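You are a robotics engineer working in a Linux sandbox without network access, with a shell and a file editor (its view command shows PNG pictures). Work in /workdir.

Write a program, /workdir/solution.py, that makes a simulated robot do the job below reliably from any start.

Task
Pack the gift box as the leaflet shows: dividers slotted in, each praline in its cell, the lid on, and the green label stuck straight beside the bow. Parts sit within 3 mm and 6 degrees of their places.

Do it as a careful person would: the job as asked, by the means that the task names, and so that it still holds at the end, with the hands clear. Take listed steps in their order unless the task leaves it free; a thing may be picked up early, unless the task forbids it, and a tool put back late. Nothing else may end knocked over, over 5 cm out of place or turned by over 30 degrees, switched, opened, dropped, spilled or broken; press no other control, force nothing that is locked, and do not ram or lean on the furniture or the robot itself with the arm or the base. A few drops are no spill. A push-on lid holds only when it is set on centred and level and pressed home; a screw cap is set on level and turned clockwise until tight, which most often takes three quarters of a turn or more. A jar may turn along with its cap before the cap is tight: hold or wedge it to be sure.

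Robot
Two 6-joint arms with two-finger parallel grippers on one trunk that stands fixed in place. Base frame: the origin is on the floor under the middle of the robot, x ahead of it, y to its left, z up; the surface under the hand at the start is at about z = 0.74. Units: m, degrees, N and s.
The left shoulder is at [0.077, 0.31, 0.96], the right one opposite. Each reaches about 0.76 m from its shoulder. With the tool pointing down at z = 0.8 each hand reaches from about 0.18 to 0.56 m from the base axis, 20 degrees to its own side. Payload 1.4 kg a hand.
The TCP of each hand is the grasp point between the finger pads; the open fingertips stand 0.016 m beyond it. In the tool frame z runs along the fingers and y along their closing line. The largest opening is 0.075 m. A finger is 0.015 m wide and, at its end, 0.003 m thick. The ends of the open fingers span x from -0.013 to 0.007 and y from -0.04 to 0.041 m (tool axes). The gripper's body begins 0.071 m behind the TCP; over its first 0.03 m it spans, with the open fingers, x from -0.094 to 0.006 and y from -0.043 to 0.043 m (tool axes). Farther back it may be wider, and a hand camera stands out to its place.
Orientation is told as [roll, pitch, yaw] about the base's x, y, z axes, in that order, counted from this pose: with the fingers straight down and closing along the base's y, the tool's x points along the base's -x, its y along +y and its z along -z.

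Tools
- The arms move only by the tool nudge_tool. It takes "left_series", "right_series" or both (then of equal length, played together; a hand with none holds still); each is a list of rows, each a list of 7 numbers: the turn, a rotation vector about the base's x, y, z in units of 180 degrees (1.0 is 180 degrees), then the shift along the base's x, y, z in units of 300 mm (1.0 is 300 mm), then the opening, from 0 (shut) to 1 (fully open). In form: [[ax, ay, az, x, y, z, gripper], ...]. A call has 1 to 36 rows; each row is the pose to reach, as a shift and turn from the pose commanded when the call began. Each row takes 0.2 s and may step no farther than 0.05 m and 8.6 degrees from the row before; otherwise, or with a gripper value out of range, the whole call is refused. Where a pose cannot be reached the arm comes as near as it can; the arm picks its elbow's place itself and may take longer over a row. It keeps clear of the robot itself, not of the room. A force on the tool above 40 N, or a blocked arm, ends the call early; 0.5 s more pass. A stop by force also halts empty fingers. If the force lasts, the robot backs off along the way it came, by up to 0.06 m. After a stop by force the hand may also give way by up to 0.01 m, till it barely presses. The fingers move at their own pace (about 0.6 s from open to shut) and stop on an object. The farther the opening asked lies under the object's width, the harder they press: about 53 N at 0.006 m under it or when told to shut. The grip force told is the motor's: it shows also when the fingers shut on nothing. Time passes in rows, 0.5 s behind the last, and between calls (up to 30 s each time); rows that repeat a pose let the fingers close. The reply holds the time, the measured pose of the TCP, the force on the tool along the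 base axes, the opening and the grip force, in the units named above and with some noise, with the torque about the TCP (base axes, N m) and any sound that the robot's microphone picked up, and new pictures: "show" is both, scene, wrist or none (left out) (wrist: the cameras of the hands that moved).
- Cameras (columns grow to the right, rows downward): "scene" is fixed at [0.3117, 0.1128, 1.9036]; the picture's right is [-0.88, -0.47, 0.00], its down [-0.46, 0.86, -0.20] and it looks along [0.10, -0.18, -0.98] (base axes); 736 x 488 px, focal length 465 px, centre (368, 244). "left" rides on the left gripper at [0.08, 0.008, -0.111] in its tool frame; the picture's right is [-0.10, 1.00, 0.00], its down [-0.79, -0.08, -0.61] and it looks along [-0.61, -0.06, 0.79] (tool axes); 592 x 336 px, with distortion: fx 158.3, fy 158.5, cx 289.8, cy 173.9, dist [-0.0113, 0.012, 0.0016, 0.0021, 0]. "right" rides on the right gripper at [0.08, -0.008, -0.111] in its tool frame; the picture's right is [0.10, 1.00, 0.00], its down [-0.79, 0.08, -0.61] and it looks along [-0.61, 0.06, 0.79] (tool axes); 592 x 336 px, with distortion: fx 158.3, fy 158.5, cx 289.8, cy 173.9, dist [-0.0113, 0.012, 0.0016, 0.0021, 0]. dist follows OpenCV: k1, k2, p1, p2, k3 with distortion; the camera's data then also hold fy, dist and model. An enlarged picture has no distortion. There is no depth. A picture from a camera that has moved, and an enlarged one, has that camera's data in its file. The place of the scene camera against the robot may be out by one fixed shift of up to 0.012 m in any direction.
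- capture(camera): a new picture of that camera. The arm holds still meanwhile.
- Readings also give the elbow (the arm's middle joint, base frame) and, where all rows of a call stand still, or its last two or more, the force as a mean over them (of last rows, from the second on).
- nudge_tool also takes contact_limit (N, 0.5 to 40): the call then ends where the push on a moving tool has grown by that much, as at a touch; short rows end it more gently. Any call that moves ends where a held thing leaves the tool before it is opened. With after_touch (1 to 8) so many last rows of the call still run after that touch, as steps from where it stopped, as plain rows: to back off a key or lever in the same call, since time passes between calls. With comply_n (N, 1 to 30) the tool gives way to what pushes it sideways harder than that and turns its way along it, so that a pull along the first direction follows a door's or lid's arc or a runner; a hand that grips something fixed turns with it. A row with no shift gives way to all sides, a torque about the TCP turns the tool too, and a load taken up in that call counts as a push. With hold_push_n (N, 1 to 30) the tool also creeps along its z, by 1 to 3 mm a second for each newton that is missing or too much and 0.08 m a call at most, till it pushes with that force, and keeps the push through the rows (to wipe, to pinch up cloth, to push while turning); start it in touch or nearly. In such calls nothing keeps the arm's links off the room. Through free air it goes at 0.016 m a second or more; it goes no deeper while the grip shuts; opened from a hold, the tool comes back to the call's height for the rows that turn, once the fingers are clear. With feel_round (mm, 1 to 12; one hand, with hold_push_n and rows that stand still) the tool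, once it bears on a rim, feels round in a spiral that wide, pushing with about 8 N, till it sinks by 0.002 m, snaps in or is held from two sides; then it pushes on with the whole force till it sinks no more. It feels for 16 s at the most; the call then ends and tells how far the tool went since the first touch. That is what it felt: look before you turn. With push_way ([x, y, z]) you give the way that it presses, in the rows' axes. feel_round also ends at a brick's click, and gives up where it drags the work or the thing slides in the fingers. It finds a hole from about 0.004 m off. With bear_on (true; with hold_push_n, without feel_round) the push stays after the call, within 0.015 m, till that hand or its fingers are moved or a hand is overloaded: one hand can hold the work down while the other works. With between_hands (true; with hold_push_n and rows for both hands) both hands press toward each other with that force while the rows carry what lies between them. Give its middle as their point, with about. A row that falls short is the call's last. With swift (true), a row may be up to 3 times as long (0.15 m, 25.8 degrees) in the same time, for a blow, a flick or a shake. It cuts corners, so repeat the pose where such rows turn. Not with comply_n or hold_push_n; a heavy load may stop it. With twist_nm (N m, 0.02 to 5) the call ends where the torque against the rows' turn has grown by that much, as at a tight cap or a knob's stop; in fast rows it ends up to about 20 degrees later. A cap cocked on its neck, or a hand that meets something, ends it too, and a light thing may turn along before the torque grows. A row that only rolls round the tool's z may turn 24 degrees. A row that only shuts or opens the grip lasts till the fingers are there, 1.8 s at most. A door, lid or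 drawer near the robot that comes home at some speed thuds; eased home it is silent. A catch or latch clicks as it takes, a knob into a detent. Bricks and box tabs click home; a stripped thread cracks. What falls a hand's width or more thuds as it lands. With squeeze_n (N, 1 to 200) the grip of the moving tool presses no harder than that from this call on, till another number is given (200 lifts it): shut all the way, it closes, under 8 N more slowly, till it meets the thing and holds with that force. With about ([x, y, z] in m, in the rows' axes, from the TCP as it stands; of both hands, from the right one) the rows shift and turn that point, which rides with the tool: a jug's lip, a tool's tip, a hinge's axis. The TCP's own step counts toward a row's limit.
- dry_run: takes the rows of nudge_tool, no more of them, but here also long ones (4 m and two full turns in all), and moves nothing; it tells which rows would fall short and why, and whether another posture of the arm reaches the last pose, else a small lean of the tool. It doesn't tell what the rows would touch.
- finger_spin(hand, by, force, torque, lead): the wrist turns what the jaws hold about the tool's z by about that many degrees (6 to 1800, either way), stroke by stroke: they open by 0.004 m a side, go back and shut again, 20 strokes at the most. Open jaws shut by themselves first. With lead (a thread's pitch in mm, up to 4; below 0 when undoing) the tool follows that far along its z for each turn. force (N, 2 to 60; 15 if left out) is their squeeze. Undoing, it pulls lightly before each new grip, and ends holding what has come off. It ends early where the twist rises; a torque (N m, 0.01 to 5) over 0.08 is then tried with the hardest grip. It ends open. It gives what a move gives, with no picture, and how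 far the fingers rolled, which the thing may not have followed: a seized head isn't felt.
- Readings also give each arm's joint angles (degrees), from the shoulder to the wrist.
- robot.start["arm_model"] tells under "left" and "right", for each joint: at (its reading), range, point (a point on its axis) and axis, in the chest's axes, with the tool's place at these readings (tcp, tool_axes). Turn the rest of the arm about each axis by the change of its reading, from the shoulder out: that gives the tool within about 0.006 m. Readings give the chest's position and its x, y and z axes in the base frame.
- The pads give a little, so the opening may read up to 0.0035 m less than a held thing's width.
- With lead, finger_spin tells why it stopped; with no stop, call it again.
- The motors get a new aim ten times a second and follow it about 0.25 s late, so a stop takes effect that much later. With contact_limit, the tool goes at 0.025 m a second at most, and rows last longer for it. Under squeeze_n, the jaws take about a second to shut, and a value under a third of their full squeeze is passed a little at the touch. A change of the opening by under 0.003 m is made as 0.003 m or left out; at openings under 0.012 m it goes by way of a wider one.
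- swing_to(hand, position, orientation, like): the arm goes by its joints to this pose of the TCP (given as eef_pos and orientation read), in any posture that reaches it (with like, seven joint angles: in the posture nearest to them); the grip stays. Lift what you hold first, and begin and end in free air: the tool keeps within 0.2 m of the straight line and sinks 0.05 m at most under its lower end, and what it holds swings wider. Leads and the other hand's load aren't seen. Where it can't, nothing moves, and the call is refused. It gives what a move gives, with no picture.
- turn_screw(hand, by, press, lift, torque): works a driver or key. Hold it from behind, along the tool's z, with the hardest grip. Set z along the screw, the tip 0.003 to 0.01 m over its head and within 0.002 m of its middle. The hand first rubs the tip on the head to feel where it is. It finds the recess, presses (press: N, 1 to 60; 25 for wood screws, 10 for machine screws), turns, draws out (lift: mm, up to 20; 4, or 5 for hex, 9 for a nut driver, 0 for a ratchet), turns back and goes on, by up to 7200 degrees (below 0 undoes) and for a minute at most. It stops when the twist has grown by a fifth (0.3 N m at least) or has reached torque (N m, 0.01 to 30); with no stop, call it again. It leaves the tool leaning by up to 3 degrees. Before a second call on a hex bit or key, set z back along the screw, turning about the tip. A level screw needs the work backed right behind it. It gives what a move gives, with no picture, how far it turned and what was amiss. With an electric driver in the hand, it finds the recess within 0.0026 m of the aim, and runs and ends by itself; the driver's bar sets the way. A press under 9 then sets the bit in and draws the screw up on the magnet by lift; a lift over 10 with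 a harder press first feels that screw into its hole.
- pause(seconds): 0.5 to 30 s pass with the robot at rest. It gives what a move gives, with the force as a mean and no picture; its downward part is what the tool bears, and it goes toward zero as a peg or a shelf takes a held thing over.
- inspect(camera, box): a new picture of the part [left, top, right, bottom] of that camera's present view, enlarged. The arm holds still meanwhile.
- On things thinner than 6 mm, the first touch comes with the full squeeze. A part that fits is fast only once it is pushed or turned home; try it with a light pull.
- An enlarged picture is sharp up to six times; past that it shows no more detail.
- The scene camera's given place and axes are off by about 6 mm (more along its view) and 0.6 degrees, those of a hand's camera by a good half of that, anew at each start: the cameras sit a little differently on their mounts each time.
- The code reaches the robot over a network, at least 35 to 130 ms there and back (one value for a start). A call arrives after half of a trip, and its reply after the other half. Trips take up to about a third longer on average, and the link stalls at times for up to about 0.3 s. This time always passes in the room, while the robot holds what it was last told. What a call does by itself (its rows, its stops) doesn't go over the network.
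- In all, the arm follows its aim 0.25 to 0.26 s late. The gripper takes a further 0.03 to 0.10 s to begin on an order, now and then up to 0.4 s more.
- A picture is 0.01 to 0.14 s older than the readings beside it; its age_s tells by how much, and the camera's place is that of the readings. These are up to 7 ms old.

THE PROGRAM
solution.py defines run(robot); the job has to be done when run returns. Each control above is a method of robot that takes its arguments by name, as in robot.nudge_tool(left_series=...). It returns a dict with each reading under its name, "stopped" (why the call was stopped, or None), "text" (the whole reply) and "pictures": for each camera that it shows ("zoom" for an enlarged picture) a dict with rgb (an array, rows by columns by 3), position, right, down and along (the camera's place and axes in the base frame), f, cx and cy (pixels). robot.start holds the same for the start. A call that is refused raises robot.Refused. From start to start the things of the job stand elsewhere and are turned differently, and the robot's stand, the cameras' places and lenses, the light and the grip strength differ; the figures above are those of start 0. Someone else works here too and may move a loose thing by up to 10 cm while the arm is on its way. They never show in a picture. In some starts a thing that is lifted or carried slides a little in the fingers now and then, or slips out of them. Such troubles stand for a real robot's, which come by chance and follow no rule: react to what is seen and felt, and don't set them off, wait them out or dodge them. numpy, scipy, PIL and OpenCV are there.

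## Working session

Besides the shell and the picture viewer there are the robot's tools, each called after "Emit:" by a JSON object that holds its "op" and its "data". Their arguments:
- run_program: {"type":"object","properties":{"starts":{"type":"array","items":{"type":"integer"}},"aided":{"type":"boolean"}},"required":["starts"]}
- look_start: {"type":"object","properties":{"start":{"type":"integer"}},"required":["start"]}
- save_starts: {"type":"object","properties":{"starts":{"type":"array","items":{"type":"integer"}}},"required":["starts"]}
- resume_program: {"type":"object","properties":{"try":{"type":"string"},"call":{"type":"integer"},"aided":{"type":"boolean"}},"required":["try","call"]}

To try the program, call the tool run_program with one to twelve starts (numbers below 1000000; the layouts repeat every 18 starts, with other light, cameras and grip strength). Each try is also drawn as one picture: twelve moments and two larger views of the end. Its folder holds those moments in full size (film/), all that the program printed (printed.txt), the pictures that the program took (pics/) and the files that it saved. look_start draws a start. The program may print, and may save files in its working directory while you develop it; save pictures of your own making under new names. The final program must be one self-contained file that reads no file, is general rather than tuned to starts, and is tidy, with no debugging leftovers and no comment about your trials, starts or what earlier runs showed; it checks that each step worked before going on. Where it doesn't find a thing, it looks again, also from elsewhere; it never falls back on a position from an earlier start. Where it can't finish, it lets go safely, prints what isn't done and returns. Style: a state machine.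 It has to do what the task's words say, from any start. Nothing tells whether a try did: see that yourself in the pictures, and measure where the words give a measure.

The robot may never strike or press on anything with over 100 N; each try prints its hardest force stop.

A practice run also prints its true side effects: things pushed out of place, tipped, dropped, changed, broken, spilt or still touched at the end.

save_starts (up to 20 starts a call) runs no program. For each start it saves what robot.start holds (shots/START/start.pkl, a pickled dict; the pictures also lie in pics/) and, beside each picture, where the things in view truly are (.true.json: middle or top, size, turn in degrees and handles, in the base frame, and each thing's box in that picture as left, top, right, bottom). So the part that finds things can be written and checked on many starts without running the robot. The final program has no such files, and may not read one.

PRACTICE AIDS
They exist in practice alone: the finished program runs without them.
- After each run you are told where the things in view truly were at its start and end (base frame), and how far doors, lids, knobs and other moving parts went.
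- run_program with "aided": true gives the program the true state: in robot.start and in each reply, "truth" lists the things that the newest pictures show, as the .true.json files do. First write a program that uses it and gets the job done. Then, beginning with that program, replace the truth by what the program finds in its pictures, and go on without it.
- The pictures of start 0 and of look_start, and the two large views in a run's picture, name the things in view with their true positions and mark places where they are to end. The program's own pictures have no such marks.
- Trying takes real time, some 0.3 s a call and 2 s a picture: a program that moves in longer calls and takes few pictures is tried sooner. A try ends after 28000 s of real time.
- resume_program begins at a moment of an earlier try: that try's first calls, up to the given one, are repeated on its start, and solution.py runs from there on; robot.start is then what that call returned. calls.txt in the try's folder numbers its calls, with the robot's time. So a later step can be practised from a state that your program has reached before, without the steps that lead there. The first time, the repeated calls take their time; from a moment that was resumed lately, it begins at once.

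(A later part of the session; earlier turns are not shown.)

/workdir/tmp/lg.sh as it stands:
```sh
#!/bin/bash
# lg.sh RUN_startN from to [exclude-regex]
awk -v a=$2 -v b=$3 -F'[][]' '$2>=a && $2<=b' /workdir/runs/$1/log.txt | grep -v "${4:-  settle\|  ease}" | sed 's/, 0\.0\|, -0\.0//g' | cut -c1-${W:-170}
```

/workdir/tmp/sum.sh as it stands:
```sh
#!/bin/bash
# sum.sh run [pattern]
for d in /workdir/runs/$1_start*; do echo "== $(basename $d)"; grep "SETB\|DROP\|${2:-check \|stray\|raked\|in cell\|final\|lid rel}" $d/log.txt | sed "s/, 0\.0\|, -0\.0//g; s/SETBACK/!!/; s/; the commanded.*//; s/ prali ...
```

```bash
cd /workdir; tmp/sum.sh 080 "final\|wedged" | cut -c1-200 | head -80
```

```text
== 080_start539
[405] !! the white nut is not where it was
[411] !! the left hand does not get to its place
[426] !! the fingers missed the
[435] !! the white nut is not where it was
[790] final 0.99 [-0.6, 0.3, 0.3, -0.2, -0.1, 0.2]
== 080_start540
[306] !! the white nut is not where it was
[732] final 0.97 [0.6, -0.3, -0.1, 1.4]
== 080_start541
[61] !! the rack is not where it was
[69] !! the rack is not where it was
[77] !! the rack is not where it was
[85] !! the rack is not where it was
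[93] !! the rack is not where it was
[101] !! the rack is not where it was
[109] !! the rack is not where it was
[117] !! the rack is not where it was
[125] !! the rack is not where it was
[133] !! the rack is not where it was
== 080_start542
[569] !! there is no grip on the white nut
[771] final 0.98 [-1.4, 0.1, 0.2, -0.2, -0.2, 0.7]
== 080_start544
[752] final 0.99 [0.7, -0.7, -0.2, -0.2, -0.2, 0.3]
== 080_start545
[709] final 0.98 [1.1, -0.7, -0.2, -0.2, 0.5]
== 080_start546
[728] final 0.99 [0.7, -0.7, -0.2, -0.2, -0.1, 0.5]
== 080_start547
[747] final 0.98 [-0.2, -0.5, -0.2, -0.3, -0.1, 1.7]
== 080_start548
[220] !! a divider stands 16 mm high
[763] final 0.98 [0.4, -0.3, 0.8, -0.2, -0.2, 0.5]
== 080_start549
[122] !! a divider does not get under the box's rim
[140] !! a divider stands 14 mm high
[157] !! a divider stands 14 mm high
[174] !! a divider stands 14 mm high
[193] !! a divider stands 14 mm high
[212] !! a divider stands 14 mm high
[232] !! a divider stands 14 mm high
[250] !! a divider stands 14 mm high
[270] !! a divider stands 14 mm high
[287] !! a divider stands 13 mm high
== 080_start550
[106] !! a divider stands 13 mm high
[246] !! the white nut is not where it was
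[759] final 0.98 [0.7, -0.9, 0.6, -0.3, -0.1, 0.4]
== 080_start615
[427] !! the dark dome is not where it was
[632] !! stopped in row 9 (right hand): the held thing left the tool
[772] final 0.98 [0.4, -0.5, 1.0, -0.3, -0.1, 0.3]
```

```bash
cd /workdir; sed -n 222,440p src/h_job.py
```

```text
        spots = (-PITCH / 2, PITCH / 2) if divider is LONG_DIVIDER else (-0.016, -0.012, 0.012, 0.016)
        grips = [(tilt, plate_grip(along, DIVIDER_GRIP, tilt, turn))
                 for along, tilt, turn in product(spots, range(-10, 36, 5), (0, 180))]
        options = [(abs(tilt) / 40 + arm.model.strain(rack @ divider.slot @ grip), grip, divider.place @ rot_z(flip))
                   for tilt, grip in grips for flip in (0, 180)]
        return best_of(options, lambda grip, place: self.cost(arm, box @ place @ grip, GUIDE_OPENING, solids, 0.005))

    def take_divider(self):
        """Draws the next divider out of the rack; a rack that was pulled near is first pushed back with it."""
        arm, divider, rack = self.right, DIVIDERS[len(self.slotted)], self.known[RACK]
        push_back = self.rack_pulled and divider is not LONG_DIVIDER
        cost, way = self.divider_grip(divider, self.rack_home if push_back else rack)
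        LOG("divider", round(cost, 2))  #DEV
        if cost > 2 and push_back:
            self.rack_home = blend(self.rack_home, rack, 0.25)
            raise Setback("the rack cannot be pushed all the way back")
        if cost > 2:
            return self.pull_rack
        grip, place = way
        self.approach(arm, RACK, divider.slot @ grip, PLATE_OPENING)
        pinch(arm, DIVIDER_THICKNESS, "divider")
        if push_back:
            self.slide_rack(self.rack_home)
            self.rack_pulled = False
        self.load = Load(arm, divider, inv(grip), place)
        arm.line(raised(arm.pose, 0.012), step=0.003, free=False)
        return self.show_divider

    def slide_rack(self, goal):
        """Slides the rack by the divider in the fingers. The arm yields to its friction, so it aims further."""
        arm, aim = self.right, self.right.pose
        held = inv(aim) @ self.known[RACK]
        for _ in range(4):
            left = (goal[:3, 3] - self.known[RACK][:3, 3]) * (1, 1, 0)
            LOG("rack left", left * 1e3, arm.readings["right_ft_force"])  #DEV
            if norm(left) < 0.007:
                break
            aim = pose(left) @ aim
            if gap(aim, pose(left) @ arm.pose)[0] > 0.025:
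                break
            arm.line(aim, step=0.005, free=False)
            self.known[RACK] = arm.pose @ held
            self.measure(arm, RACK)
        arm.line(arm.pose, free=False)

    def pull_rack(self):
        """Pulls the rack by a short divider, just far enough to bring the next divider within reach."""
        arm, rack, solids = self.right, level(self.known[RACK]), self.solids(RACK)[1:]
        wanted, *others = DIVIDERS[len(self.slotted):]
        ways = [(other, *self.divider_grip(other, rack)) for other in others]
        grip = cheapest([(cost + 30 * abs(other.slot[1, 3]), other.slot @ way[0]) for other, cost, way in ways if way],
                        lambda _: 0, "reach the rack")
        goals = [(np.hypot(x, y) / 0.1, rack @ shift(x, y))
                 for x, y in product(np.arange(-0.12, -0.02, 0.015), np.arange(-0.06, 0.07, 0.02))]

        def cost(goal):
            return (self.divider_grip(wanted, goal @ shift(0.008))[0] + arm.model.strain(goal @ grip)
                    + crowding(clearance(goal, footprint(RACK), solids), 0.02))
        goal = cheapest(goals, cost, "bring the rack within reach")
        LOG("pull", V(inv(rack) @ goal))  #DEV
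        self.approach(arm, RACK, grip, PLATE_OPENING)
        pinch(arm, DIVIDER_THICKNESS, "divider")
        self.rack_pulled = wanted is LONG_DIVIDER
        self.slide_rack(goal)
        self.let_go(arm, PLATE_OPENING)
        self.measure(arm, RACK)
        return self.choose

    def show_divider(self):
        """The left camera measures from the side how the divider sits in the right hand."""
        arm, eye, load, divider = self.right, self.left, self.load, self.load.thing
        point = np.array(SHOW_POINT)
        sideways = [(0, load.tool(pose(point, UP * (eye.model.azimuth(point) + turn)))) for turn in (-90, 90)]
        self.travel(arm, cheapest(sideways, arm.model.strain, "show a divider"))
        self.travel(eye, eye.facing(point, 64) @ shift(0.035, 0, -0.15), alone=False)
        view = eye.look(apply(load.pose, cuboid(*divider.size)), 0.02)
        plate = track(view, divider.edges, load.pose, (0.01, 0.006, 0.01, 1, 10, 2), (40, 24, 12, 6, 3, 2))
        fingers = track(view, pinching_edges, at(load.tool(plate.pose)[:3, 3], arm.pose),
                        (0.008, 0.0003, 0.008, 0.2, 1, 0.2), (20, 12, 6, 3, 2))
        grip = inv(plate.pose) @ fingers.pose
        LOG("shown %.2f %.2f" % (plate.share, fingers.share), V(grip @ load.held), V(inv(arm.pose) @ fingers.pose))  #DEV
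        if min(plate.share, fingers.share) < 0.5:
            raise Setback("the divider is not seen clearly in the fingers")
        load.held = inv(at(grip[:3, 3] * (1, 0, 1), rot_y(rotation_vector(grip @ load.held)[1]) @ inv(load.held)))
        return self.insert_divider

    def insert_divider(self):
        """Dips one end under the rim, feels the wall with it and slides the divider down into its guides."""
        arm, load, divider = self.right, self.load, self.load.thing
        way = np.sign(apply(inv(load.held), arm.mount[:3, 3])[0])
        outward = -np.sign(apply(inv(self.known[BOX] @ load.goal), arm.model.shoulder)[1])
        rise, dip, clear, press = (14, 5, -7, 4.5) if divider is LONG_DIVIDER else (6.5, 3, -4, 3)

        def tool(push, depth, rise=0, side=0):
            """Millimetres: the leading end's push and depth under the rim, the other end's rise, the side step."""
            end = shift(way * (divider.length / 2 + push / 1e3), outward * side / 1e3, BOX_HEIGHT - FLOOR - depth / 1e3)
            slant = rot_y(way * np.degrees(rise / 1e3 / divider.length))
            return load.tool(self.known[BOX] @ load.goal @ end @ slant @ shift(-way * divider.length / 2))

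        def standing():
            return (inv(self.known[BOX] @ load.goal) @ load.pose)[:3, 3]
        if divider is LONG_DIVIDER:
            self.hover(arm, BOX, lambda: tool(40, -25, rise))
        self.hover(arm, BOX, lambda: tool(clear, -12, rise))
        arm.settle(tool(clear, -5, rise), 0.0008)
        # The arm drifts outward as it lowers the other end. If that end lands on the rim, it pushes further.
        for more in (0, 3, 6):
            arm.line(*(tool(push, dip, rise) for push in (clear, 2.5, press + more / 2)), tool(press + more, 6, 2),
                     step=0.002, free=False)
            self.measure(arm, BOX)
            LOG("hooked", V(inv(self.known[BOX] @ load.goal) @ load.pose), arm.readings["right_ft_force"])  #DEV
            if standing()[2] < 0.0236:
                break
        else:
            raise Setback("a divider does not get under the box's rim")
        push = way * standing()[0] * 1e3 - 0.3
        # Pressing down bends the arm outward, so the divider enters the guides' funnels from the inner side.
        arm.settle(tool(push, 7, side=-0.7), 0.0006, 0.001, 4)
        LOG("entered", V(inv(self.known[BOX] @ load.goal) @ load.pose), way, outward)  #DEV
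        if standing()[2] > 0.023:
            raise Setback("a divider rests on the box's rim")
        arm.line(tool(push, 12, side=-0.7), tool(push, 19, side=0.7), step=0.0008, free=False)
        LOG("swept", V(inv(self.known[BOX] @ load.goal) @ load.pose), arm.readings["right_ft_force"])  #DEV
        for depth, allowed in ((22, 0.008), (30, 0.004)):
            arm.line(tool(push, depth), step=0.003, free=False)
            LOG("height", V(inv(self.known[BOX] @ load.goal) @ load.pose), arm.readings["right_ft_force"])  #DEV
            if standing()[2] > allowed:
                slid, turned = gap(inv(load.held), inv(load.planned))
                if standing()[2] < 0.012 and (slid > 0.003 or turned > 5):
                    return self.press_divider
                raise Setback("a divider stands %.0f mm high" % (standing()[2] * 1e3))
        self.let_go(arm, GUIDE_OPENING)
        self.slotted.append(divider)
        return self.choose

    def press_divider(self):
        """A divider that has slipped lets the fingers meet the box too early. It is taken anew and pressed home."""
        arm, load = self.right, self.load
        grip = load.goal @ inv(load.planned)
        arm.line(arm.pose, free=False)
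        self.let_go(arm, GUIDE_OPENING)
        self.slotted.append(load.thing)
        self.approach(arm, BOX, raised(grip, 0.004), PLATE_OPENING)
        pinch(arm, DIVIDER_THICKNESS, "divider")
        arm.line(raised(arm.pose, -0.006), step=0.002, free=False)
        self.let_go(arm, GUIDE_OPENING)
        return self.choose

    # ------------------------------------------------------------------------ pralines

    def cell_cost(self, tool):
        """What it costs the right hand to work in a cell, which may lie near the robot's base."""
        return self.cost(self.right, tool, CELL_OPENING, [ROBOT_BASE])

    def open_cells(self):
        """The empty cells of the row that is being filled."""
        empty = [cell for cell in CELLS if cell not in self.packed]
        return {cell.kind: cell for cell in empty if cell.pose[1, 3] == empty[0].pose[1, 3]}

    def access(self, arm, praline, grip, opening, solids):
        """What it costs to get at a loose praline with this grip, and to see it on the way."""
        frame, above = grounded(praline.pose), lookout(arm, praline, grip)
        sight = np.linspace(frame[:3, 3] + UP * 0.02, (above @ arm.mount)[:3, 3], 8)[2:]
        hidden = min(solid.distance(sight).min() for solid in solids) < 0.013
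        failures = sum(distance < 0.04 and angle < 25 for distance, angle in (gap(above, tool) for tool in self.failed))
        closing = np.vstack([hand_spheres(part * opening) for part in (1, 0.85, 0.7, 0.55)])
        return crowding(clearance(frame @ grip, closing, solids), 0.007) + 3 * hidden + 2 * failures

    def fetch_grip(self, arm, praline):
        """The best grip to bring a loose praline near: (cost, (grip, no place in the box))."""
        solids, frame = self.solids(praline), praline.pose
        radial = arm.model.azimuth(frame[:3, 3]) - yaw_of(frame)
        grips = [(abs(tilt - 15) / 40 + abs(wrap(direction - radial)) / 150,
                  round_grip(direction, tilt, 0.004 if praline.toppled else 0.007))
                 for direction, tilt in product(praline.directions(radial), range(-30 * praline.toppled, 51, 5))]
        return best_of([(cost + arm.model.strain(frame @ grip) + righting(inv(grip) @ praline.lean)[0], grip, None)
                        for cost, grip in grips],
                       lambda grip, _: self.access(arm, praline, grip, PRALINE_OPENING, solids))

    def raking_grip(self, arm, praline):
        """The best way to lay the shut fingers over a praline's far edge: (cost, (grip, the pull))."""
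        solids, frame, pulls = self.solids(praline), grounded(praline.pose), []
        azimuth = arm.model.azimuth(frame[:3, 3])
        for turn, length in product(range(-60, 61, 20), (0.03, 0.045, 0.06)):
            pull = pose(apply(rot_z(azimuth + turn), (-length, 0, 0)))
            path = np.linspace(frame[:3, 3], (pull @ frame)[:3, 3], 4)[1:]
            room = min(solid.distance(path).min() for solid in solids[1:]) - Praline.size[0] / 2
            too_far = max(arm.model.radius(path[-1]) - EASY_REACH, 0)
            pulls.append((abs(turn) / 100 + crowding(room, 0.02) + too_far / 0.03, pull))
        radial = azimuth - yaw_of(frame)
        grips = [((0.02 - beyond) / 0.01 + abs(abs(roll) - 90) / 60, hook_grip(radial + turn, tilt, roll, beyond))
                 for turn, tilt, roll, beyond in product(range(-20, 21, 10), range(54, 76, 3),
                                                         (-105, -90, -75, 75, 90, 105), (0.018, 0.012, 0.005))]
        grips = [(cost + arm.model.strain(frame @ grip), grip) for cost, grip in grips]
        return best_of([(cost + extra, grip, pull) for cost, grip in grips for extra, pull in pulls],
                       lambda grip, pull: self.access(arm, praline, grip, 0.0, solids)
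                       + self.cost(arm, pull @ frame @ grip, 0.0, solids), 0.3)

    def packing_grip(self, arm, praline):
        """The best grip to put a praline into its cell: (cost, (grip, its place in the box's frame))."""
        solids, kind, box = self.solids(praline), praline.kind, self.known[BOX]
        cell, azimuth, options = self.open_cells()[kind], arm.model.azimuth(praline.pose[:3, 3]), []
        for cost, grip in cell_grips(CELL_GRIP) if not praline.toppled else ():
            placing = cost + self.cell_cost(box @ cell.pose @ grip)
            for turn in np.arange(0, 360, kind.period or 15) if np.isfinite(placing) else ():
                tool = praline.pose @ rot_z(turn) @ grip
                taking = arm.model.strain(tool) + abs(wrap(heading(-tool[:3, 0]) - azimuth)) / 150
                options.append((placing + taking, rot_z(turn) @ grip, cell.pose @ rot_z(-turn)))
        return best_of(options, lambda grip, _: self.access(arm, praline, grip, PRALINE_OPENING, solids))

    def take_praline(self):
        """Takes a staged praline for its cell, or else the handiest one that the row needs."""
        needed = [praline for praline in self.loose if praline.kind in self.open_cells()]
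        if not needed:
            return self.search_praline
        options = [(arm.model.radius(praline.pose[:3, 3]) / 0.1 + extra, arm, praline, plan)
                   for praline in needed for arm in (self.left, self.right)
                   for extra, plan in ((0, self.fetch_grip), (6, self.raking_grip))]
        options += [(-9, self.right, praline, self.packing_grip) for praline in needed if praline.staged]
```

```bash
cd /workdir; W=230 tmp/lg.sh 080_start541 50 80 | head -70; echo ------; W=230 tmp/lg.sh 080_start549 62 145 | grep -v "^\[[0-9]*\] *$" | head -90
```

```text
[50] recognise box 0.79 0.64 [349.8, -231.6, 757.2, -1.5, 8.3, 160.9]
[52] recognise box 0.84 0.78 [347.7, -231.1, 760.9, -1.6, 8.3, 160.6]
[54] recognise box 0.66 0.65 [350.5, -232.5, 759.0, -1.5, 8.4, 160.8]
[56] recognise box 0.82 0.54 [360.4, -233.6, 764.0, 2.5, 8.2, 158.8]
[58] recognise box 0.86 0.86 [348.1, -232.0, 758.1, -0.9, 8.0, 160.4]
[58] calibrated left [ 0.43  0.77  0.78  3.38  2.52 -1.76] [354.2, -209.1, 740.0, 159.7] 1.2
[58] STATE choose 110.5 84
[58] STATE take_divider 110.5 84
[58] divider 0.79
[61] measure rack 0.43 [544.4, -471.1, 738.4, -0.4, 0.3, 20.0]
[61] recognise rack 0.28 0.37 [534.4, -444.5, 739.4, -0.4, -1.1, 20.0]
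[61] SETBACK the rack is not where it was
[61] STATE recover 120.4 93
[65] STATE choose 125.8 96
[65] STATE look_again 125.8 96
[67] recognise rack 0.68 0.98 [545.5, -474.1, 736.9, -0.4, 0.8, 19.7]
[67] STATE choose 129.8 100
[67] STATE take_divider 129.8 100
[67] divider 0.79
[69] measure rack 0.44 [545.0, -472.4, 738.3, -0.7, 0.8, 20.0]
[69] recognise rack 0.29 0.39 [533.3, -442.6, 740.3, -0.4, -1.8, 20.1]
[69] SETBACK the rack is not where it was
[69] STATE recover 134.5 103
[73] STATE choose 139.8 106
[73] STATE look_again 139.8 106
[75] recognise rack 0.69 0.99 [545.6, -473.7, 737.0, -0.5, 0.9, 19.7]
[75] STATE choose 143.8 109
[75] STATE take_divider 143.8 109
[75] divider 0.79
[77] measure rack 0.42 [544.7, -472.1, 738.3, -0.7, 0.7, 20.1]
[77] recognise rack 0.26 0.30 [482.0, -460.8, 738.0, 0.3, 1.1, -69.5]
[77] SETBACK the rack is not where it was
[77] STATE recover 148.6 113
------
[65] pinch 0.0013
[66] STATE show_divider 135.6 102
[69] shown 0.80 0.85 [-0.6, -2.8, -0.1, -0.9, 0.1] [2.0, -7.8, 1.8, -0.9]
[69] STATE insert_divider 146.7 112
[72] measure box 0.63 [376.3, -146.1, 740.7, 0.1, 0.5, 150.3]
[74] measure box 0.51 [377.2, -147.0, 740.6, -0.3, 150.2]
[74] recognise box 0.47 0.56 [371.4, -143.7, 740.5, -0.4, 150.2]
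[80] measure box 0.51 [378.5, -147.8, 740.3, 0.1, -0.5, 150.2]
[80] recognise box 0.43 0.62 [370.9, -143.5, 740.1, 0.2, -0.6, 150.1]
[80] hooked [-4.6, -0.4, 23.5, -0.3, -1.1] [-1.5, -1.0, 1.2]
[84] entered [-2.9, 20.0, 0.2, -0.6, 0.1] -1.0 1.0
[85] swept [-3.0, 0.9, 12.0, -0.1, -0.1] [-1.0, -0.6, 3.2]
[86] height [-3.3, 1.4, 11.7, 0.1, -0.1] [-0.1, -0.7, 7.0]
[86] STATE press_divider 182.1 149
[88] opened 0.0013 0.0086
[91] measure box 0.52 [372.7, -144.2, 740.5, 0.2, -0.4, 150.3]
[91] recognise box 0.50 0.59 [371.2, -143.3, 740.9, -0.2, -0.3, 150.3]
[94] pinch 0.0014
[96] opened 0.0014 0.0088
[97] STATE choose 200.0 161
[97] STATE take_divider 200.0 161
[97] divider 0.0
[99] measure rack 0.78 [464.8, -430.1, 738.0, 0.1, 1.1, -9.2]
[106] pinch 0.0013
[107] STATE show_divider 217.1 171
[110] shown 0.74 0.83 [0.8, -2.8, -0.1, 0.5, -0.2] [1.7, -7.3, 0.5, -0.5]
[110] STATE insert_divider 226.6 180
[113] measure box 0.89 [372.7, -142.4, 740.8, -0.1, -0.4, 150.2]
[118] measure box 0.89 [372.4, -142.7, 739.9, -0.5, 150.2]
[118] hooked [-3.9, 0.6, 27.0, -0.1, -0.9] [-0.2, -0.2, 2.1]
[120] measure box 0.89 [372.5, -143.3, 739.8, -0.1, -0.5, 150.1]
[120] hooked [-4.3, 27.5, -0.1, -1.5, 0.1] [-0.1, 0.4, 3.5]
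[122] measure box 0.90 [372.7, -143.8, 739.8, -0.4, 150.1]
[122] hooked [-4.5, -0.2, 27.9, -0.3, -2.2, -0.1] [-0.9, 0.2, 3.1]
[122] SETBACK a divider does not get under the box's rim
[122] STATE recover 251.3 201
[126] STATE choose 257.0 205
[126] STATE show_divider 257.0 205
[129] shown 0.71 0.84 [-0.0, -0.2] [1.3, -7.4, 1.0, -0.4]
[129] STATE insert_divider 265.3 212
[132] measure box 0.91 [372.3, -142.1, 740.7, -0.1, -0.5, 150.3]
[137] measure box 0.91 [371.8, -144.3, 740.7, -0.3, 150.5]
[137] hooked [0.2, 0.1, 21.4, -0.3, -2.0, -0.4] [-0.3, 0.3, 0.2]
[138] entered [0.6, 0.6, 18.9, 0.1] -1.0 -1.0
[139] swept [0.8, 0.1, 14.1, -0.1, -0.1] [-1.7, -0.6, 4.4]
[140] height [0.8, 0.1, 13.8, -0.2, -0.1] [-1.4, 0.1, 5.5]
[140] SETBACK a divider stands 14 mm high
[140] STATE recover 290.0 230
[144] STATE choose 296.0 235
[144] STATE show_divider 296.0 235
```

```bash
cd /workdir; cat src/g_cell.py
```

```text
# ---------------------------------------------------------------------------- the workplace

WORK_AREA = (0.2, 0.84, -0.72, 0.55)
PRALINE_AREA = (0.2, 0.84, -0.3, 0.55)
TRAVEL_HEIGHTS = (0.79, 0.8, 0.81, 0.82, 0.84, 0.87, 0.91)
# Where on the table the cameras are aimed, in this order, to search for each thing.
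LOOKOUTS = {BOX: ((0.44, -0.12), (0.33, -0.25), (0.45, 0.05), (0.55, -0.2)),
            RACK: ((0.52, -0.42), (0.44, -0.52), (0.6, -0.32)),
            LID: ((0.6, -0.08), (0.5, -0.2), (0.6, 0.08), (0.38, 0.05)),
            PACKAGE: ((0.36, -0.14), (0.44, -0.04), (0.4, -0.26)),
            LABEL: ((0.52, 0.38), (0.44, 0.44), (0.58, 0.28)),
            Praline: ((0.52, 0.26), (0.36, 0.32), (0.36, 0.08), (0.5, 0.08), (0.66, 0.2), (0.6, 0.0),
                      (0.46, 0.0), (0.3, -0.03), (0.46, -0.2), (0.28, -0.25), (0.26, 0.18), (0.6, 0.4))}


def grounded(frame):
    """A measured frame, lifted onto the table if the arm's sag makes it seem to lie lower."""
    return raised(frame, max(TABLE - frame[2, 3], 0))


def resting_pose(arm):
    return arm.facing((0.3, 0.4 * arm.model.side, 0.95), 10)


@dataclass
class Load:
    """What a hand holds: the thing, its frame in the tool's frame and where it is meant to go."""
    arm: Arm
    thing: object
    held: np.ndarray
    goal: object = None
    width: float = None

    def __post_init__(self):
        self.width = self.arm.opening if self.width is None else self.width
        self.planned = self.held

    @property
    def present(self):
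        return self.arm.grip == 0 and self.arm.opening > 0.6 * self.width - 0.0003

    @property
    def pose(self):
        return self.arm.pose @ self.held

    def tool(self, frame):
        return frame @ inv(self.held)


class Workplace:
    """The two arms, what they know of the things on the table, and how they look and get about."""

    def __init__(self, robot):
        readings = dict(robot.start)
        self.left, self.right = Arm(robot, readings, "left"), Arm(robot, readings, "right")
        self.known = {}
        self.loose, self.packed, self.slotted = [], [], []
        self.parked, self.load, self.missing = set(), None, None

    def solids(self, *without):
        """Everything that the hands must keep clear of, but for the things named."""
        def whole(shape, frame):
            if shape is BOX:
                return box_walls(frame)
            if shape is LABEL:
                return [Solid(at((*apply(frame, (0.038, 0, 0))[:2], TABLE), frame), (0.14, 0.12, DISPENSER_HEIGHT))]
            extra = [Solid(frame, (BOW, 0.02, shape.size[2] + 0.02))] if shape in (LID, PACKAGE) else []
            return [Solid(frame, shape.size)] + extra
        solids = [TABLE_TOP, ROBOT_BASE]
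        for shape, frame in self.known.items():
            solids += whole(shape, frame) if shape not in without else []
        for divider in DIVIDERS:
            holder, frame = (BOX, divider.place) if divider in self.slotted else (RACK, divider.slot)
            if holder in self.known and holder not in without and divider not in without:
                solids.append(Solid(self.known[holder] @ frame, divider.size))
        frames = [praline.pose for praline in self.loose if praline not in without]
        frames += [self.known[BOX] @ cell.pose for cell in self.packed if BOX in self.known and cell not in without]
        return solids + [Solid(frame, Praline.size, 0.0145) for frame in frames]

    def cost(self, arm, tool, opening, solids, wanted=0.012):
        strain = arm.model.strain(tool)
        return strain if np.isinf(strain) else strain + crowding(clearance(tool, hand_spheres(opening), solids), wanted)

    def travel(self, arm, target, lowest=0.81, alone=True):
        """Goes up, across by the joints and down again, as low as the hand and its load stay clear."""
        if alone:
            self.park(self.right if arm is self.left else self.left)
        self.parked.discard(arm.name)
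        spheres, solids, start = hand_spheres(round(arm.opening, 3)), self.solids(), arm.pose
        if self.load and self.load.arm is arm:
            spheres = np.vstack([spheres, footprint(self.load.thing, self.load.held)])
            solids = self.solids(self.load.thing)
        for height in [height for height in TRAVEL_HEIGHTS if height >= lowest]:
            above, over = (raised(end, max(height - end[2, 3], 0)) for end in (start, target))
            up, down = arm.model.line(start, above, 0.02), arm.model.line(over, target, 0.02)
            count = int(max(np.abs(down[0] - up[-1]).max() / 5, gap(above, over)[0] / 0.04)) + 1
            across = np.linspace(up[-1], arm.model.line(over, over, 1)[0], count + 1)
            # The farther the arm reaches out, the more it sags on its way.
            if all(clearance(tool, spheres, solids) > 0.012 + 0.12 * max(arm.model.radius(tool[:3, 3]) - 0.45, 0)
                   for tool in map(arm.model.forward, across)):
                break
        arm.follow([*up, *across[1:], *down])

    def park(self, arm):
        if arm.name not in self.parked:
            self.travel(arm, resting_pose(arm), 0.84, alone=False)
            self.parked.add(arm.name)

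    def viewpoint(self, arm, point, distance, tilt=0, turn=0):
        """A pose from which the camera sees a point this far ahead of the fingers."""
        solids = self.solids()
        options = [(more / 30, arm.facing(point, tilt + more, turn) @ shift(z=-distance)) for more in range(0, 64, 4)]
        return cheapest(options, lambda tool: self.cost(arm, tool, FULL_OPENING, solids, 0.04), "look from there")

    def overview(self, arm, point, distance=0.24):
        """Goes to take a wide picture of the table around a point."""
        self.travel(arm, self.viewpoint(arm, (*point[:2], TABLE), distance))
        return arm.look(apply(arm.pose, [(x, y, 0.24) for x in (0.1, -0.14) for y in (-0.27, 0.27)]), 0)

    def arm_for(self, point):
        return self.left if point[1] > 0.04 and self.left.calibrated else self.right

    def recognise(self, view, shape, area, yaw=0):
        """The fit of a thing that stands somewhere in this area, if the picture shows it."""
        score, guess = search(view, shape.pattern, area, np.arange(-90, 90, 4) + yaw)
        guess = raised(guess, DISPENSER_HEIGHT if shape is LABEL else 0)
        fit = track(view, shape.edges, guess, [0.015] * 3 + [4] * 3, (24, 12, 6, 3, 2))
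        LOG("recognise", shape.name, "%.2f %.2f" % (score, fit.share), V(fit.pose))  #DEV
        return fit if fit.share > shape.share and score + 0.6 * fit.share > 0.82 else None

    def find(self, shape):
        """Searches the table for a thing, beginning where it was last seen."""
        last = self.known.get(shape)
        for point in ([] if last is None else [last[:2, 3]]) + list(LOOKOUTS[shape]):
            view = self.overview(self.arm_for(point), point)
            fit = self.recognise(view, shape, WORK_AREA, 0 if last is None else yaw_of(last))
            if fit:
                self.known[shape], self.missing = level(fit.pose), None
                return self.known[shape]
        raise Setback("the %s is not to be seen" % shape.name)

    def measure(self, arm, shape, view=None):
        """Measures a known thing from where the arm is. Returns how far it is from where it was."""
        last = self.known[shape]
        view = view or arm.look(apply(last, shape.corners))
        fit = track(view, shape.edges, last, [0.005] * 3 + [1.5] * 3, (16, 8, 4, 2, 2))
        LOG("measure", shape.name, "%.2f" % fit.share, V(fit.pose))  #DEV
        if fit.share < 0.55 or gap(fit.pose, last)[0] > 0.005:
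            afresh = self.recognise(view, shape, around(last[:3, 3], 0.12), yaw_of(last))
            fit = afresh if afresh and afresh.share > fit.share + 0.1 else fit
        if fit.share < shape.share:
            self.missing = shape
            raise Setback("the %s is not where it was" % shape.name)
        self.known[shape], self.missing = fit.pose, None
        return norm(apply(fit.pose, shape.corners) - apply(last, shape.corners), axis=1).max()

    def hover(self, arm, shape, target):
        """Goes to target(), a pose that depends on where a thing is, until a look shows the thing there."""
        for _ in range(5):
            self.travel(arm, target())
            if self.measure(arm, shape) < 0.008:
                return
        raise Setback("the %s keeps moving" % shape.name)

    def approach(self, arm, shape, grip, opening):
        """Brings the open fingers to a grip on a known thing, after a last look from just above."""
        arm.grip = opening / FULL_OPENING
        self.hover(arm, shape, lambda: raised(self.known[shape] @ grip, 0.03))
        target = self.known[shape] @ grip
        arm.line(raised(target, 0.016), step=0.008)
        arm.settle(raised(target, 0.016), 0.003, 0.004, 3)
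        arm.line(raised(target, 0.001), step=0.004)
        arm.settle(target, 0.001, 0.0012, 4)

    def let_go(self, arm, opening, rise=0.04):
        if self.load and not self.load.present:
            raise Setback("the hand has lost what it held")
        self.load, width = None, arm.opening
        arm.open_to(max(opening, width + LEAST_OPENING))
        LOG("opened", width, arm.opening)  #DEV
        if arm.opening < width + LEAST_OPENING / 2:
            arm.open_to(width + 2 * LEAST_OPENING)
        arm.line(raised(arm.pose, 0.015), raised(arm.pose, rise), step=0.008)

    def note_pralines(self, view, area=PRALINE_AREA):
        """Brings the list of loose pralines up to date for the part of the table in this picture."""
        def shown(point):
            pixels = view.project(cuboid(0.04, 0.04, 0.025) + point)
            return (area[0] < point[0] - 0.01 < area[1] - 0.02 and area[2] < point[1] - 0.01 < area[3] - 0.02
                    and view.holds(pixels, 4).all() and view.sample(view.clear, pixels[None]).all())
        solids = [Solid(frame, (*shape.size[:2], 1)) for shape, frame in self.known.items() if shape in (BOX, RACK)]
        fresh = []
        for _, point, kind in sorted(((*spot, kind) for kind in KINDS for spot in kind.spots(view, area)),
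                                     key=lambda spot: -spot[0]):
            if (all(solid.distance(point[None])[0] > 0.006 for solid in solids)
                    and all(norm(point - other.pose[:3, 3]) > 0.02 for other in fresh)):
                same = [old for old in self.loose if old.kind is kind and norm(point - old.pose[:3, 3]) < 0.018]
                fresh.append(same[0] if same and same[0] not in fresh else Praline(kind, pose(point)))
        self.loose = fresh + [old for old in self.loose if not shown(old.pose[:3, 3])
                              and all(gap(old.pose, new.pose)[0] > 0.022 for new in fresh)]

    def measure_praline(self, arm, praline):
        """Measures a loose praline from close by. Returns how far it is from where it was."""
        last, kind = praline.pose, praline.kind
        view = arm.look(apply(last, cuboid(*praline.size)), 0.03)
        near = [point for _, point in kind.spots(view, around(last[:3, 3], 0.04))]
        point = min(near, key=lambda point: norm(point - last[:3, 3]), default=last[:3, 3])
        heights = last[2, 3] + np.array([0, 0.005, -0.005, 0.012, -0.012])
        fit = kind.locate(view, point, heights, yaw_of(last))
        LOG("praline", kind.name, len(near), "%.2f t%d" % (fit.share, tilt_of(fit.pose)), V(fit.pose))  #DEV
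        if fit.share < 0.55:
            self.loose.remove(praline)
            self.note_pralines(self.overview(arm, last[:2, 3], 0.2))
            raise Setback("the %s praline is not where it was" % kind.name)
        praline.lay(fit.pose)
        self.loose = [other for other in self.loose if other is praline or gap(other.pose, praline.pose)[0] > 0.02]
        return gap(praline.pose, last)[0]

    def calibrate(self, arm):
        """Learns the arm's camera and joints from its own fingers and from five looks at the box."""
        side = arm.model.side
        arm.open_to(FULL_OPENING)
        self.travel(arm, at((0.36, 0.1 * side, 1.0), rot_y(-15) @ FINGERS_DOWN))
        balance_colours(arm)
        for point in ((0.25, 0.22), (0.27, 0.36), (0.26, 0.08), (0.3, 0.48)):
            self.travel(arm, at((point[0], point[1] * side, 0.88), FINGERS_DOWN))
            if calibrate_mount(arm):
                break
        else:
            raise Setback("the fingertips are not seen clearly")
        first = BOX not in self.known
        box = self.find(BOX) if first else self.known[BOX]
        box, sightings = at((*box[:2, 3], TABLE), level(box)), []
        for tilt, turn in ((10, 0), (30, -50), (5, 55), (35, 35), (5, -35)):
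            self.travel(arm, self.viewpoint(arm, box[:3, 3], 0.21, tilt, turn) @ shift(x=0.03))
            view = arm.look(apply(box, BOX.corners), 0.03)
            fit = self.recognise(view, BOX, around(box[:3, 3], 0.12), yaw_of(box))
            if fit:
                joints = arm.model.inverse(view.tool) - arm.offsets
                sightings.append((joints, inv(view.tool) @ fit.pose, fit.covariance))
        if len(sightings) >= 4:
            box, error = calibrate_joints(arm, sightings, box, (0.03, 0.03, 5) if first else (0.003, 0.003, 0.5))
            LOG("calibrated", arm.name, arm.offsets, V(box), "%.1f" % (error * 1e3))  #DEV
            self.known[BOX], arm.calibrated = box, error < 0.004
        if not arm.calibrated:
            raise Setback("the looks at the box do not agree")
```

```bash
cd /workdir; cat tmp/show.py; ls runs/080_start541 | grep -c . ; ls runs/080_start541 | grep "^[vt]0\(6[0-9]\|7[0-7]\)" | tr '\n' ' '; echo; ls runs/080_start549 | grep "^[vt]0\(6[0-9]\|7[0-9]\|8[0-9]\|9[0-9]\)" | tr '\n' ' '; cat dev/off.py; cat dev/trace.py
```

```text
import sys, pickle, glob, numpy as np, cv2
o = dict(cols=3, scale=.85, gain=1.0); ims = []
for a in sys.argv[1:]:
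    if '=' in a: k, v = a.split('='); o[k] = float(v); continue
    run, ks = a.split(':')
    for k in ks.split(','):
        d = '/workdir/runs/' + run
        if k[0] == 's': im = cv2.imread('%s/s%03d.png' % (d, int(k[1:])))
        else: im = pickle.load(open('%s/v%03d.pkl' % (d, int(k)), 'rb'))['pic']['rgb'][:, :, ::-1]
        im = cv2.resize((im * o['gain']).clip(0, 255).astype(np.uint8), (int(592 * o['scale']), int(336 * o['scale'])), interpolation=cv2.INTER_AREA)
        cv2.putText(im, run[-3:] + ':' + k, (4, 16), 0, .55, (0, 255, 255), 2); ims.append(im)
c = int(o['cols']); ims += [ims[0] * 0] * (-len(ims) % c)
cv2.imwrite('/workdir/tmp/a.png', np.vstack([np.hstack(ims[i:i + c]) for i in range(0, len(ims), c)]))
131
t061_019.jpg t061_020.jpg t067_021.jpg t069_022.jpg t069_023.jpg t075_024.jpg t077_025.jpg t077_026.jpg v061.pkl v067.pkl v069.pkl v075.pkl v077.pkl 
t069_020.jpg t069_021.jpg t072_022.jpg t074_023.jpg t074_024.jpg t080_025.jpg t080_026.jpg t091_027.jpg t091_028.jpg t099_029.jpg v069.pkl v072.pkl v074.pkl v080.pkl v091.pkl v099.pkl # offline helper: exec(open('dev/off.py').read()); job = ck('074_start530', 217)
exec(open('/workdir/solution.py').read())
DEV['robot'] = None
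def LOG(*a): print(*a)
def TRACE(*a): pass
def ck(run, n):
    fixed = FIXED()
    class U(pickle.Unpickler):
        def persistent_load(self, k): return fixed[k]
    return U(open('/workdir/runs/%s/ck%03d.pkl' % (run, n), 'rb')).load()[0]


# ---- dev only
import pickle, time, os, io
np.set_printoptions(precision=2, suppress=True, linewidth=200)
VIEWS = []; COUNT = [0]; DEV = {}
def NOTE_VIEW(view, picture, gains):
    view.index = DEV['robot'].calls
    pickle.dump(dict(pic={k: v for k, v in picture.items()}, camera=view.camera, tool=view.tool, opening=view.opening, gains=gains), open('v%03d.pkl' % view.index, 'wb'))
def TRACE(view, points, found, misses, seen):
    im = view.rgb[:, :, ::-1].clip(0,255).astype(np.uint8).copy()
    for q, m in zip(found, misses): im[int(round(q[1])), int(round(q[0]))] = (0, 255, 0) if abs(m) < .9 else (255, 0, 255)
    COUNT[0] += 1; cv2.imwrite('t%03d_%03d.jpg' % (view.index, COUNT[0]), im, [1, 93])
def V(T): return np.round(as_vector(T) * ([1e3] * 3 + [1] * 3), 1).tolist()
def LOG(*a):
    with open('log.txt', 'a') as f: print('[%d]' % DEV['robot'].calls, *a, file=f)
class WATCH:
    def __init__(self, robot): self.inner, self.calls, self.start, self.Refused = robot, 0, robot.start, robot.Refused; DEV['robot'] = self
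    def __getattr__(self, name):
        def call(**k):
            self.calls += 1; r = getattr(self.inner, name)(**k)
            if r.get('stopped'): LOG('STOPPED', r['stopped'])
            if r.get('truth'): DEV['truth'] = r['truth']; pickle.dump((self.calls, r['truth']), open('truth.pkl', 'ab'))
            for line in r['text'].splitlines():
                if not line.startswith(('time_s', 'left_', 'right_', 'chest', 'left joints allow', 'right joints allow', 'taken')) and name != 'inspect': LOG('TEXT', line[:200])
            return r
        return call
def FIXED():
    d = {k: v for k, v in globals().items() if isinstance(v, (Shape, Divider))}
    d.update({'K%d' % i: v for i, v in enumerate(KINDS)}); d.update({'C%d' % i: v for i, v in enumerate(CELLS)}); d.update({'S%d' % i: v for i, v in enumerate(SHORT_DIVIDERS)})
    d.update({k: v for k, v in globals().items() if isinstance(v, type) and v.__module__ == Shape.__module__}); d['robot'] = DEV['robot']
    return d
def CHECKPOINT(robot, job, state):
    ids = {id(v): k for k, v in FIXED().items()}
    class P(pickle.Pickler):
        def persistent_id(self, o): return ids.get(id(o))
    name = getattr(state, 'func', state).__name__
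    DEV['state'] = name; DEV.setdefault('visits', Counter())[name] += 1
    LOG('STATE', name, job.left.readings.get('time_s'), round(time.time() - DEV.setdefault('t0', time.time())))
    with open('ck%03d.pkl' % robot.calls, 'wb') as f: P(f, 2).dump((job, name, robot.calls))
def RESUME(robot, job, state):
    if not os.path.exists('/workdir/dev/resume.txt') or robot.start.get('time_s') == 0: return job, state
    fixed = FIXED()
    class U(pickle.Unpickler):
        def persistent_load(self, k): return fixed[k]
    path, *name = open('/workdir/dev/resume.txt').read().split()
    old, was, robot.calls = U(open(path, 'rb')).load()
    old.left.readings.update({k: v for k, v in robot.start.items() if k.startswith(('left_', 'right_', 'time'))})
    for k, v in job.__dict__.items(): old.__dict__.setdefault(k, v)
    return old, getattr(old, name[0] if name else was)
def SHOT(arm, points, border=.01): return arm.look(points, border)
def SCENE(job, P, size):
    r = DEV['robot']
    if 'scene' not in DEV: DEV['scene'] = View(r.capture(camera='scene')['pictures']['scene'])
    v = DEV['scene']; u = v.project(P); w = max(30, .65 * size * v.focal / norm(P - v.camera[:3, 3])); u = np.clip(u, [w, w * .663], v.size - [w, w * .663])
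    p = r.inspect(camera='scene', box=[int(x) for x in (u[0] - w, u[1] - w * .663, u[0] + w, u[1] + w * .663)])['pictures']['zoom']
    cv2.imwrite('s%03d.png' % r.calls, p['rgb'][:, :, ::-1])
def FINAL(self):
    SCENE(self, self.known[PACKAGE][:3, 3], .25)
def TRUE(self, cell):
    t = DEV.get('truth')
    if not t: return ''
    box = [x for x in t if x['name'] == 'praline box']
    if not box: return ''
    pts = [x['centre'] for x in t if 'divider' in x['name'] or x['name'] == 'praline box']
    yaw = box[0]['yaw']; yaw += 180 * (abs(wrap(yaw - yaw_of(self.known[BOX]))) > 90)
    if abs(wrap(yaw - yaw_of(self.known[BOX]))) < 1: yaw += np.clip(wrap(yaw_of(self.known[BOX]) - yaw), -.5, .5)
    B = pose(np.mean(pts, 0) if len(pts) == 7 else box[0]['centre'], UP * yaw) @ cell.pose
    for x in t:
        p = apply(inv(B), x['centre'])
        if cell.kind.name in x['name'] and norm(p[:2]) < .02: return 'TRUE', (p[:2] * 1e3).round(1).tolist(), x['tilt'], round(wrap(x['yaw'] - yaw, 90 if cell.kind.flats == 90 else 60))
    return ''
```

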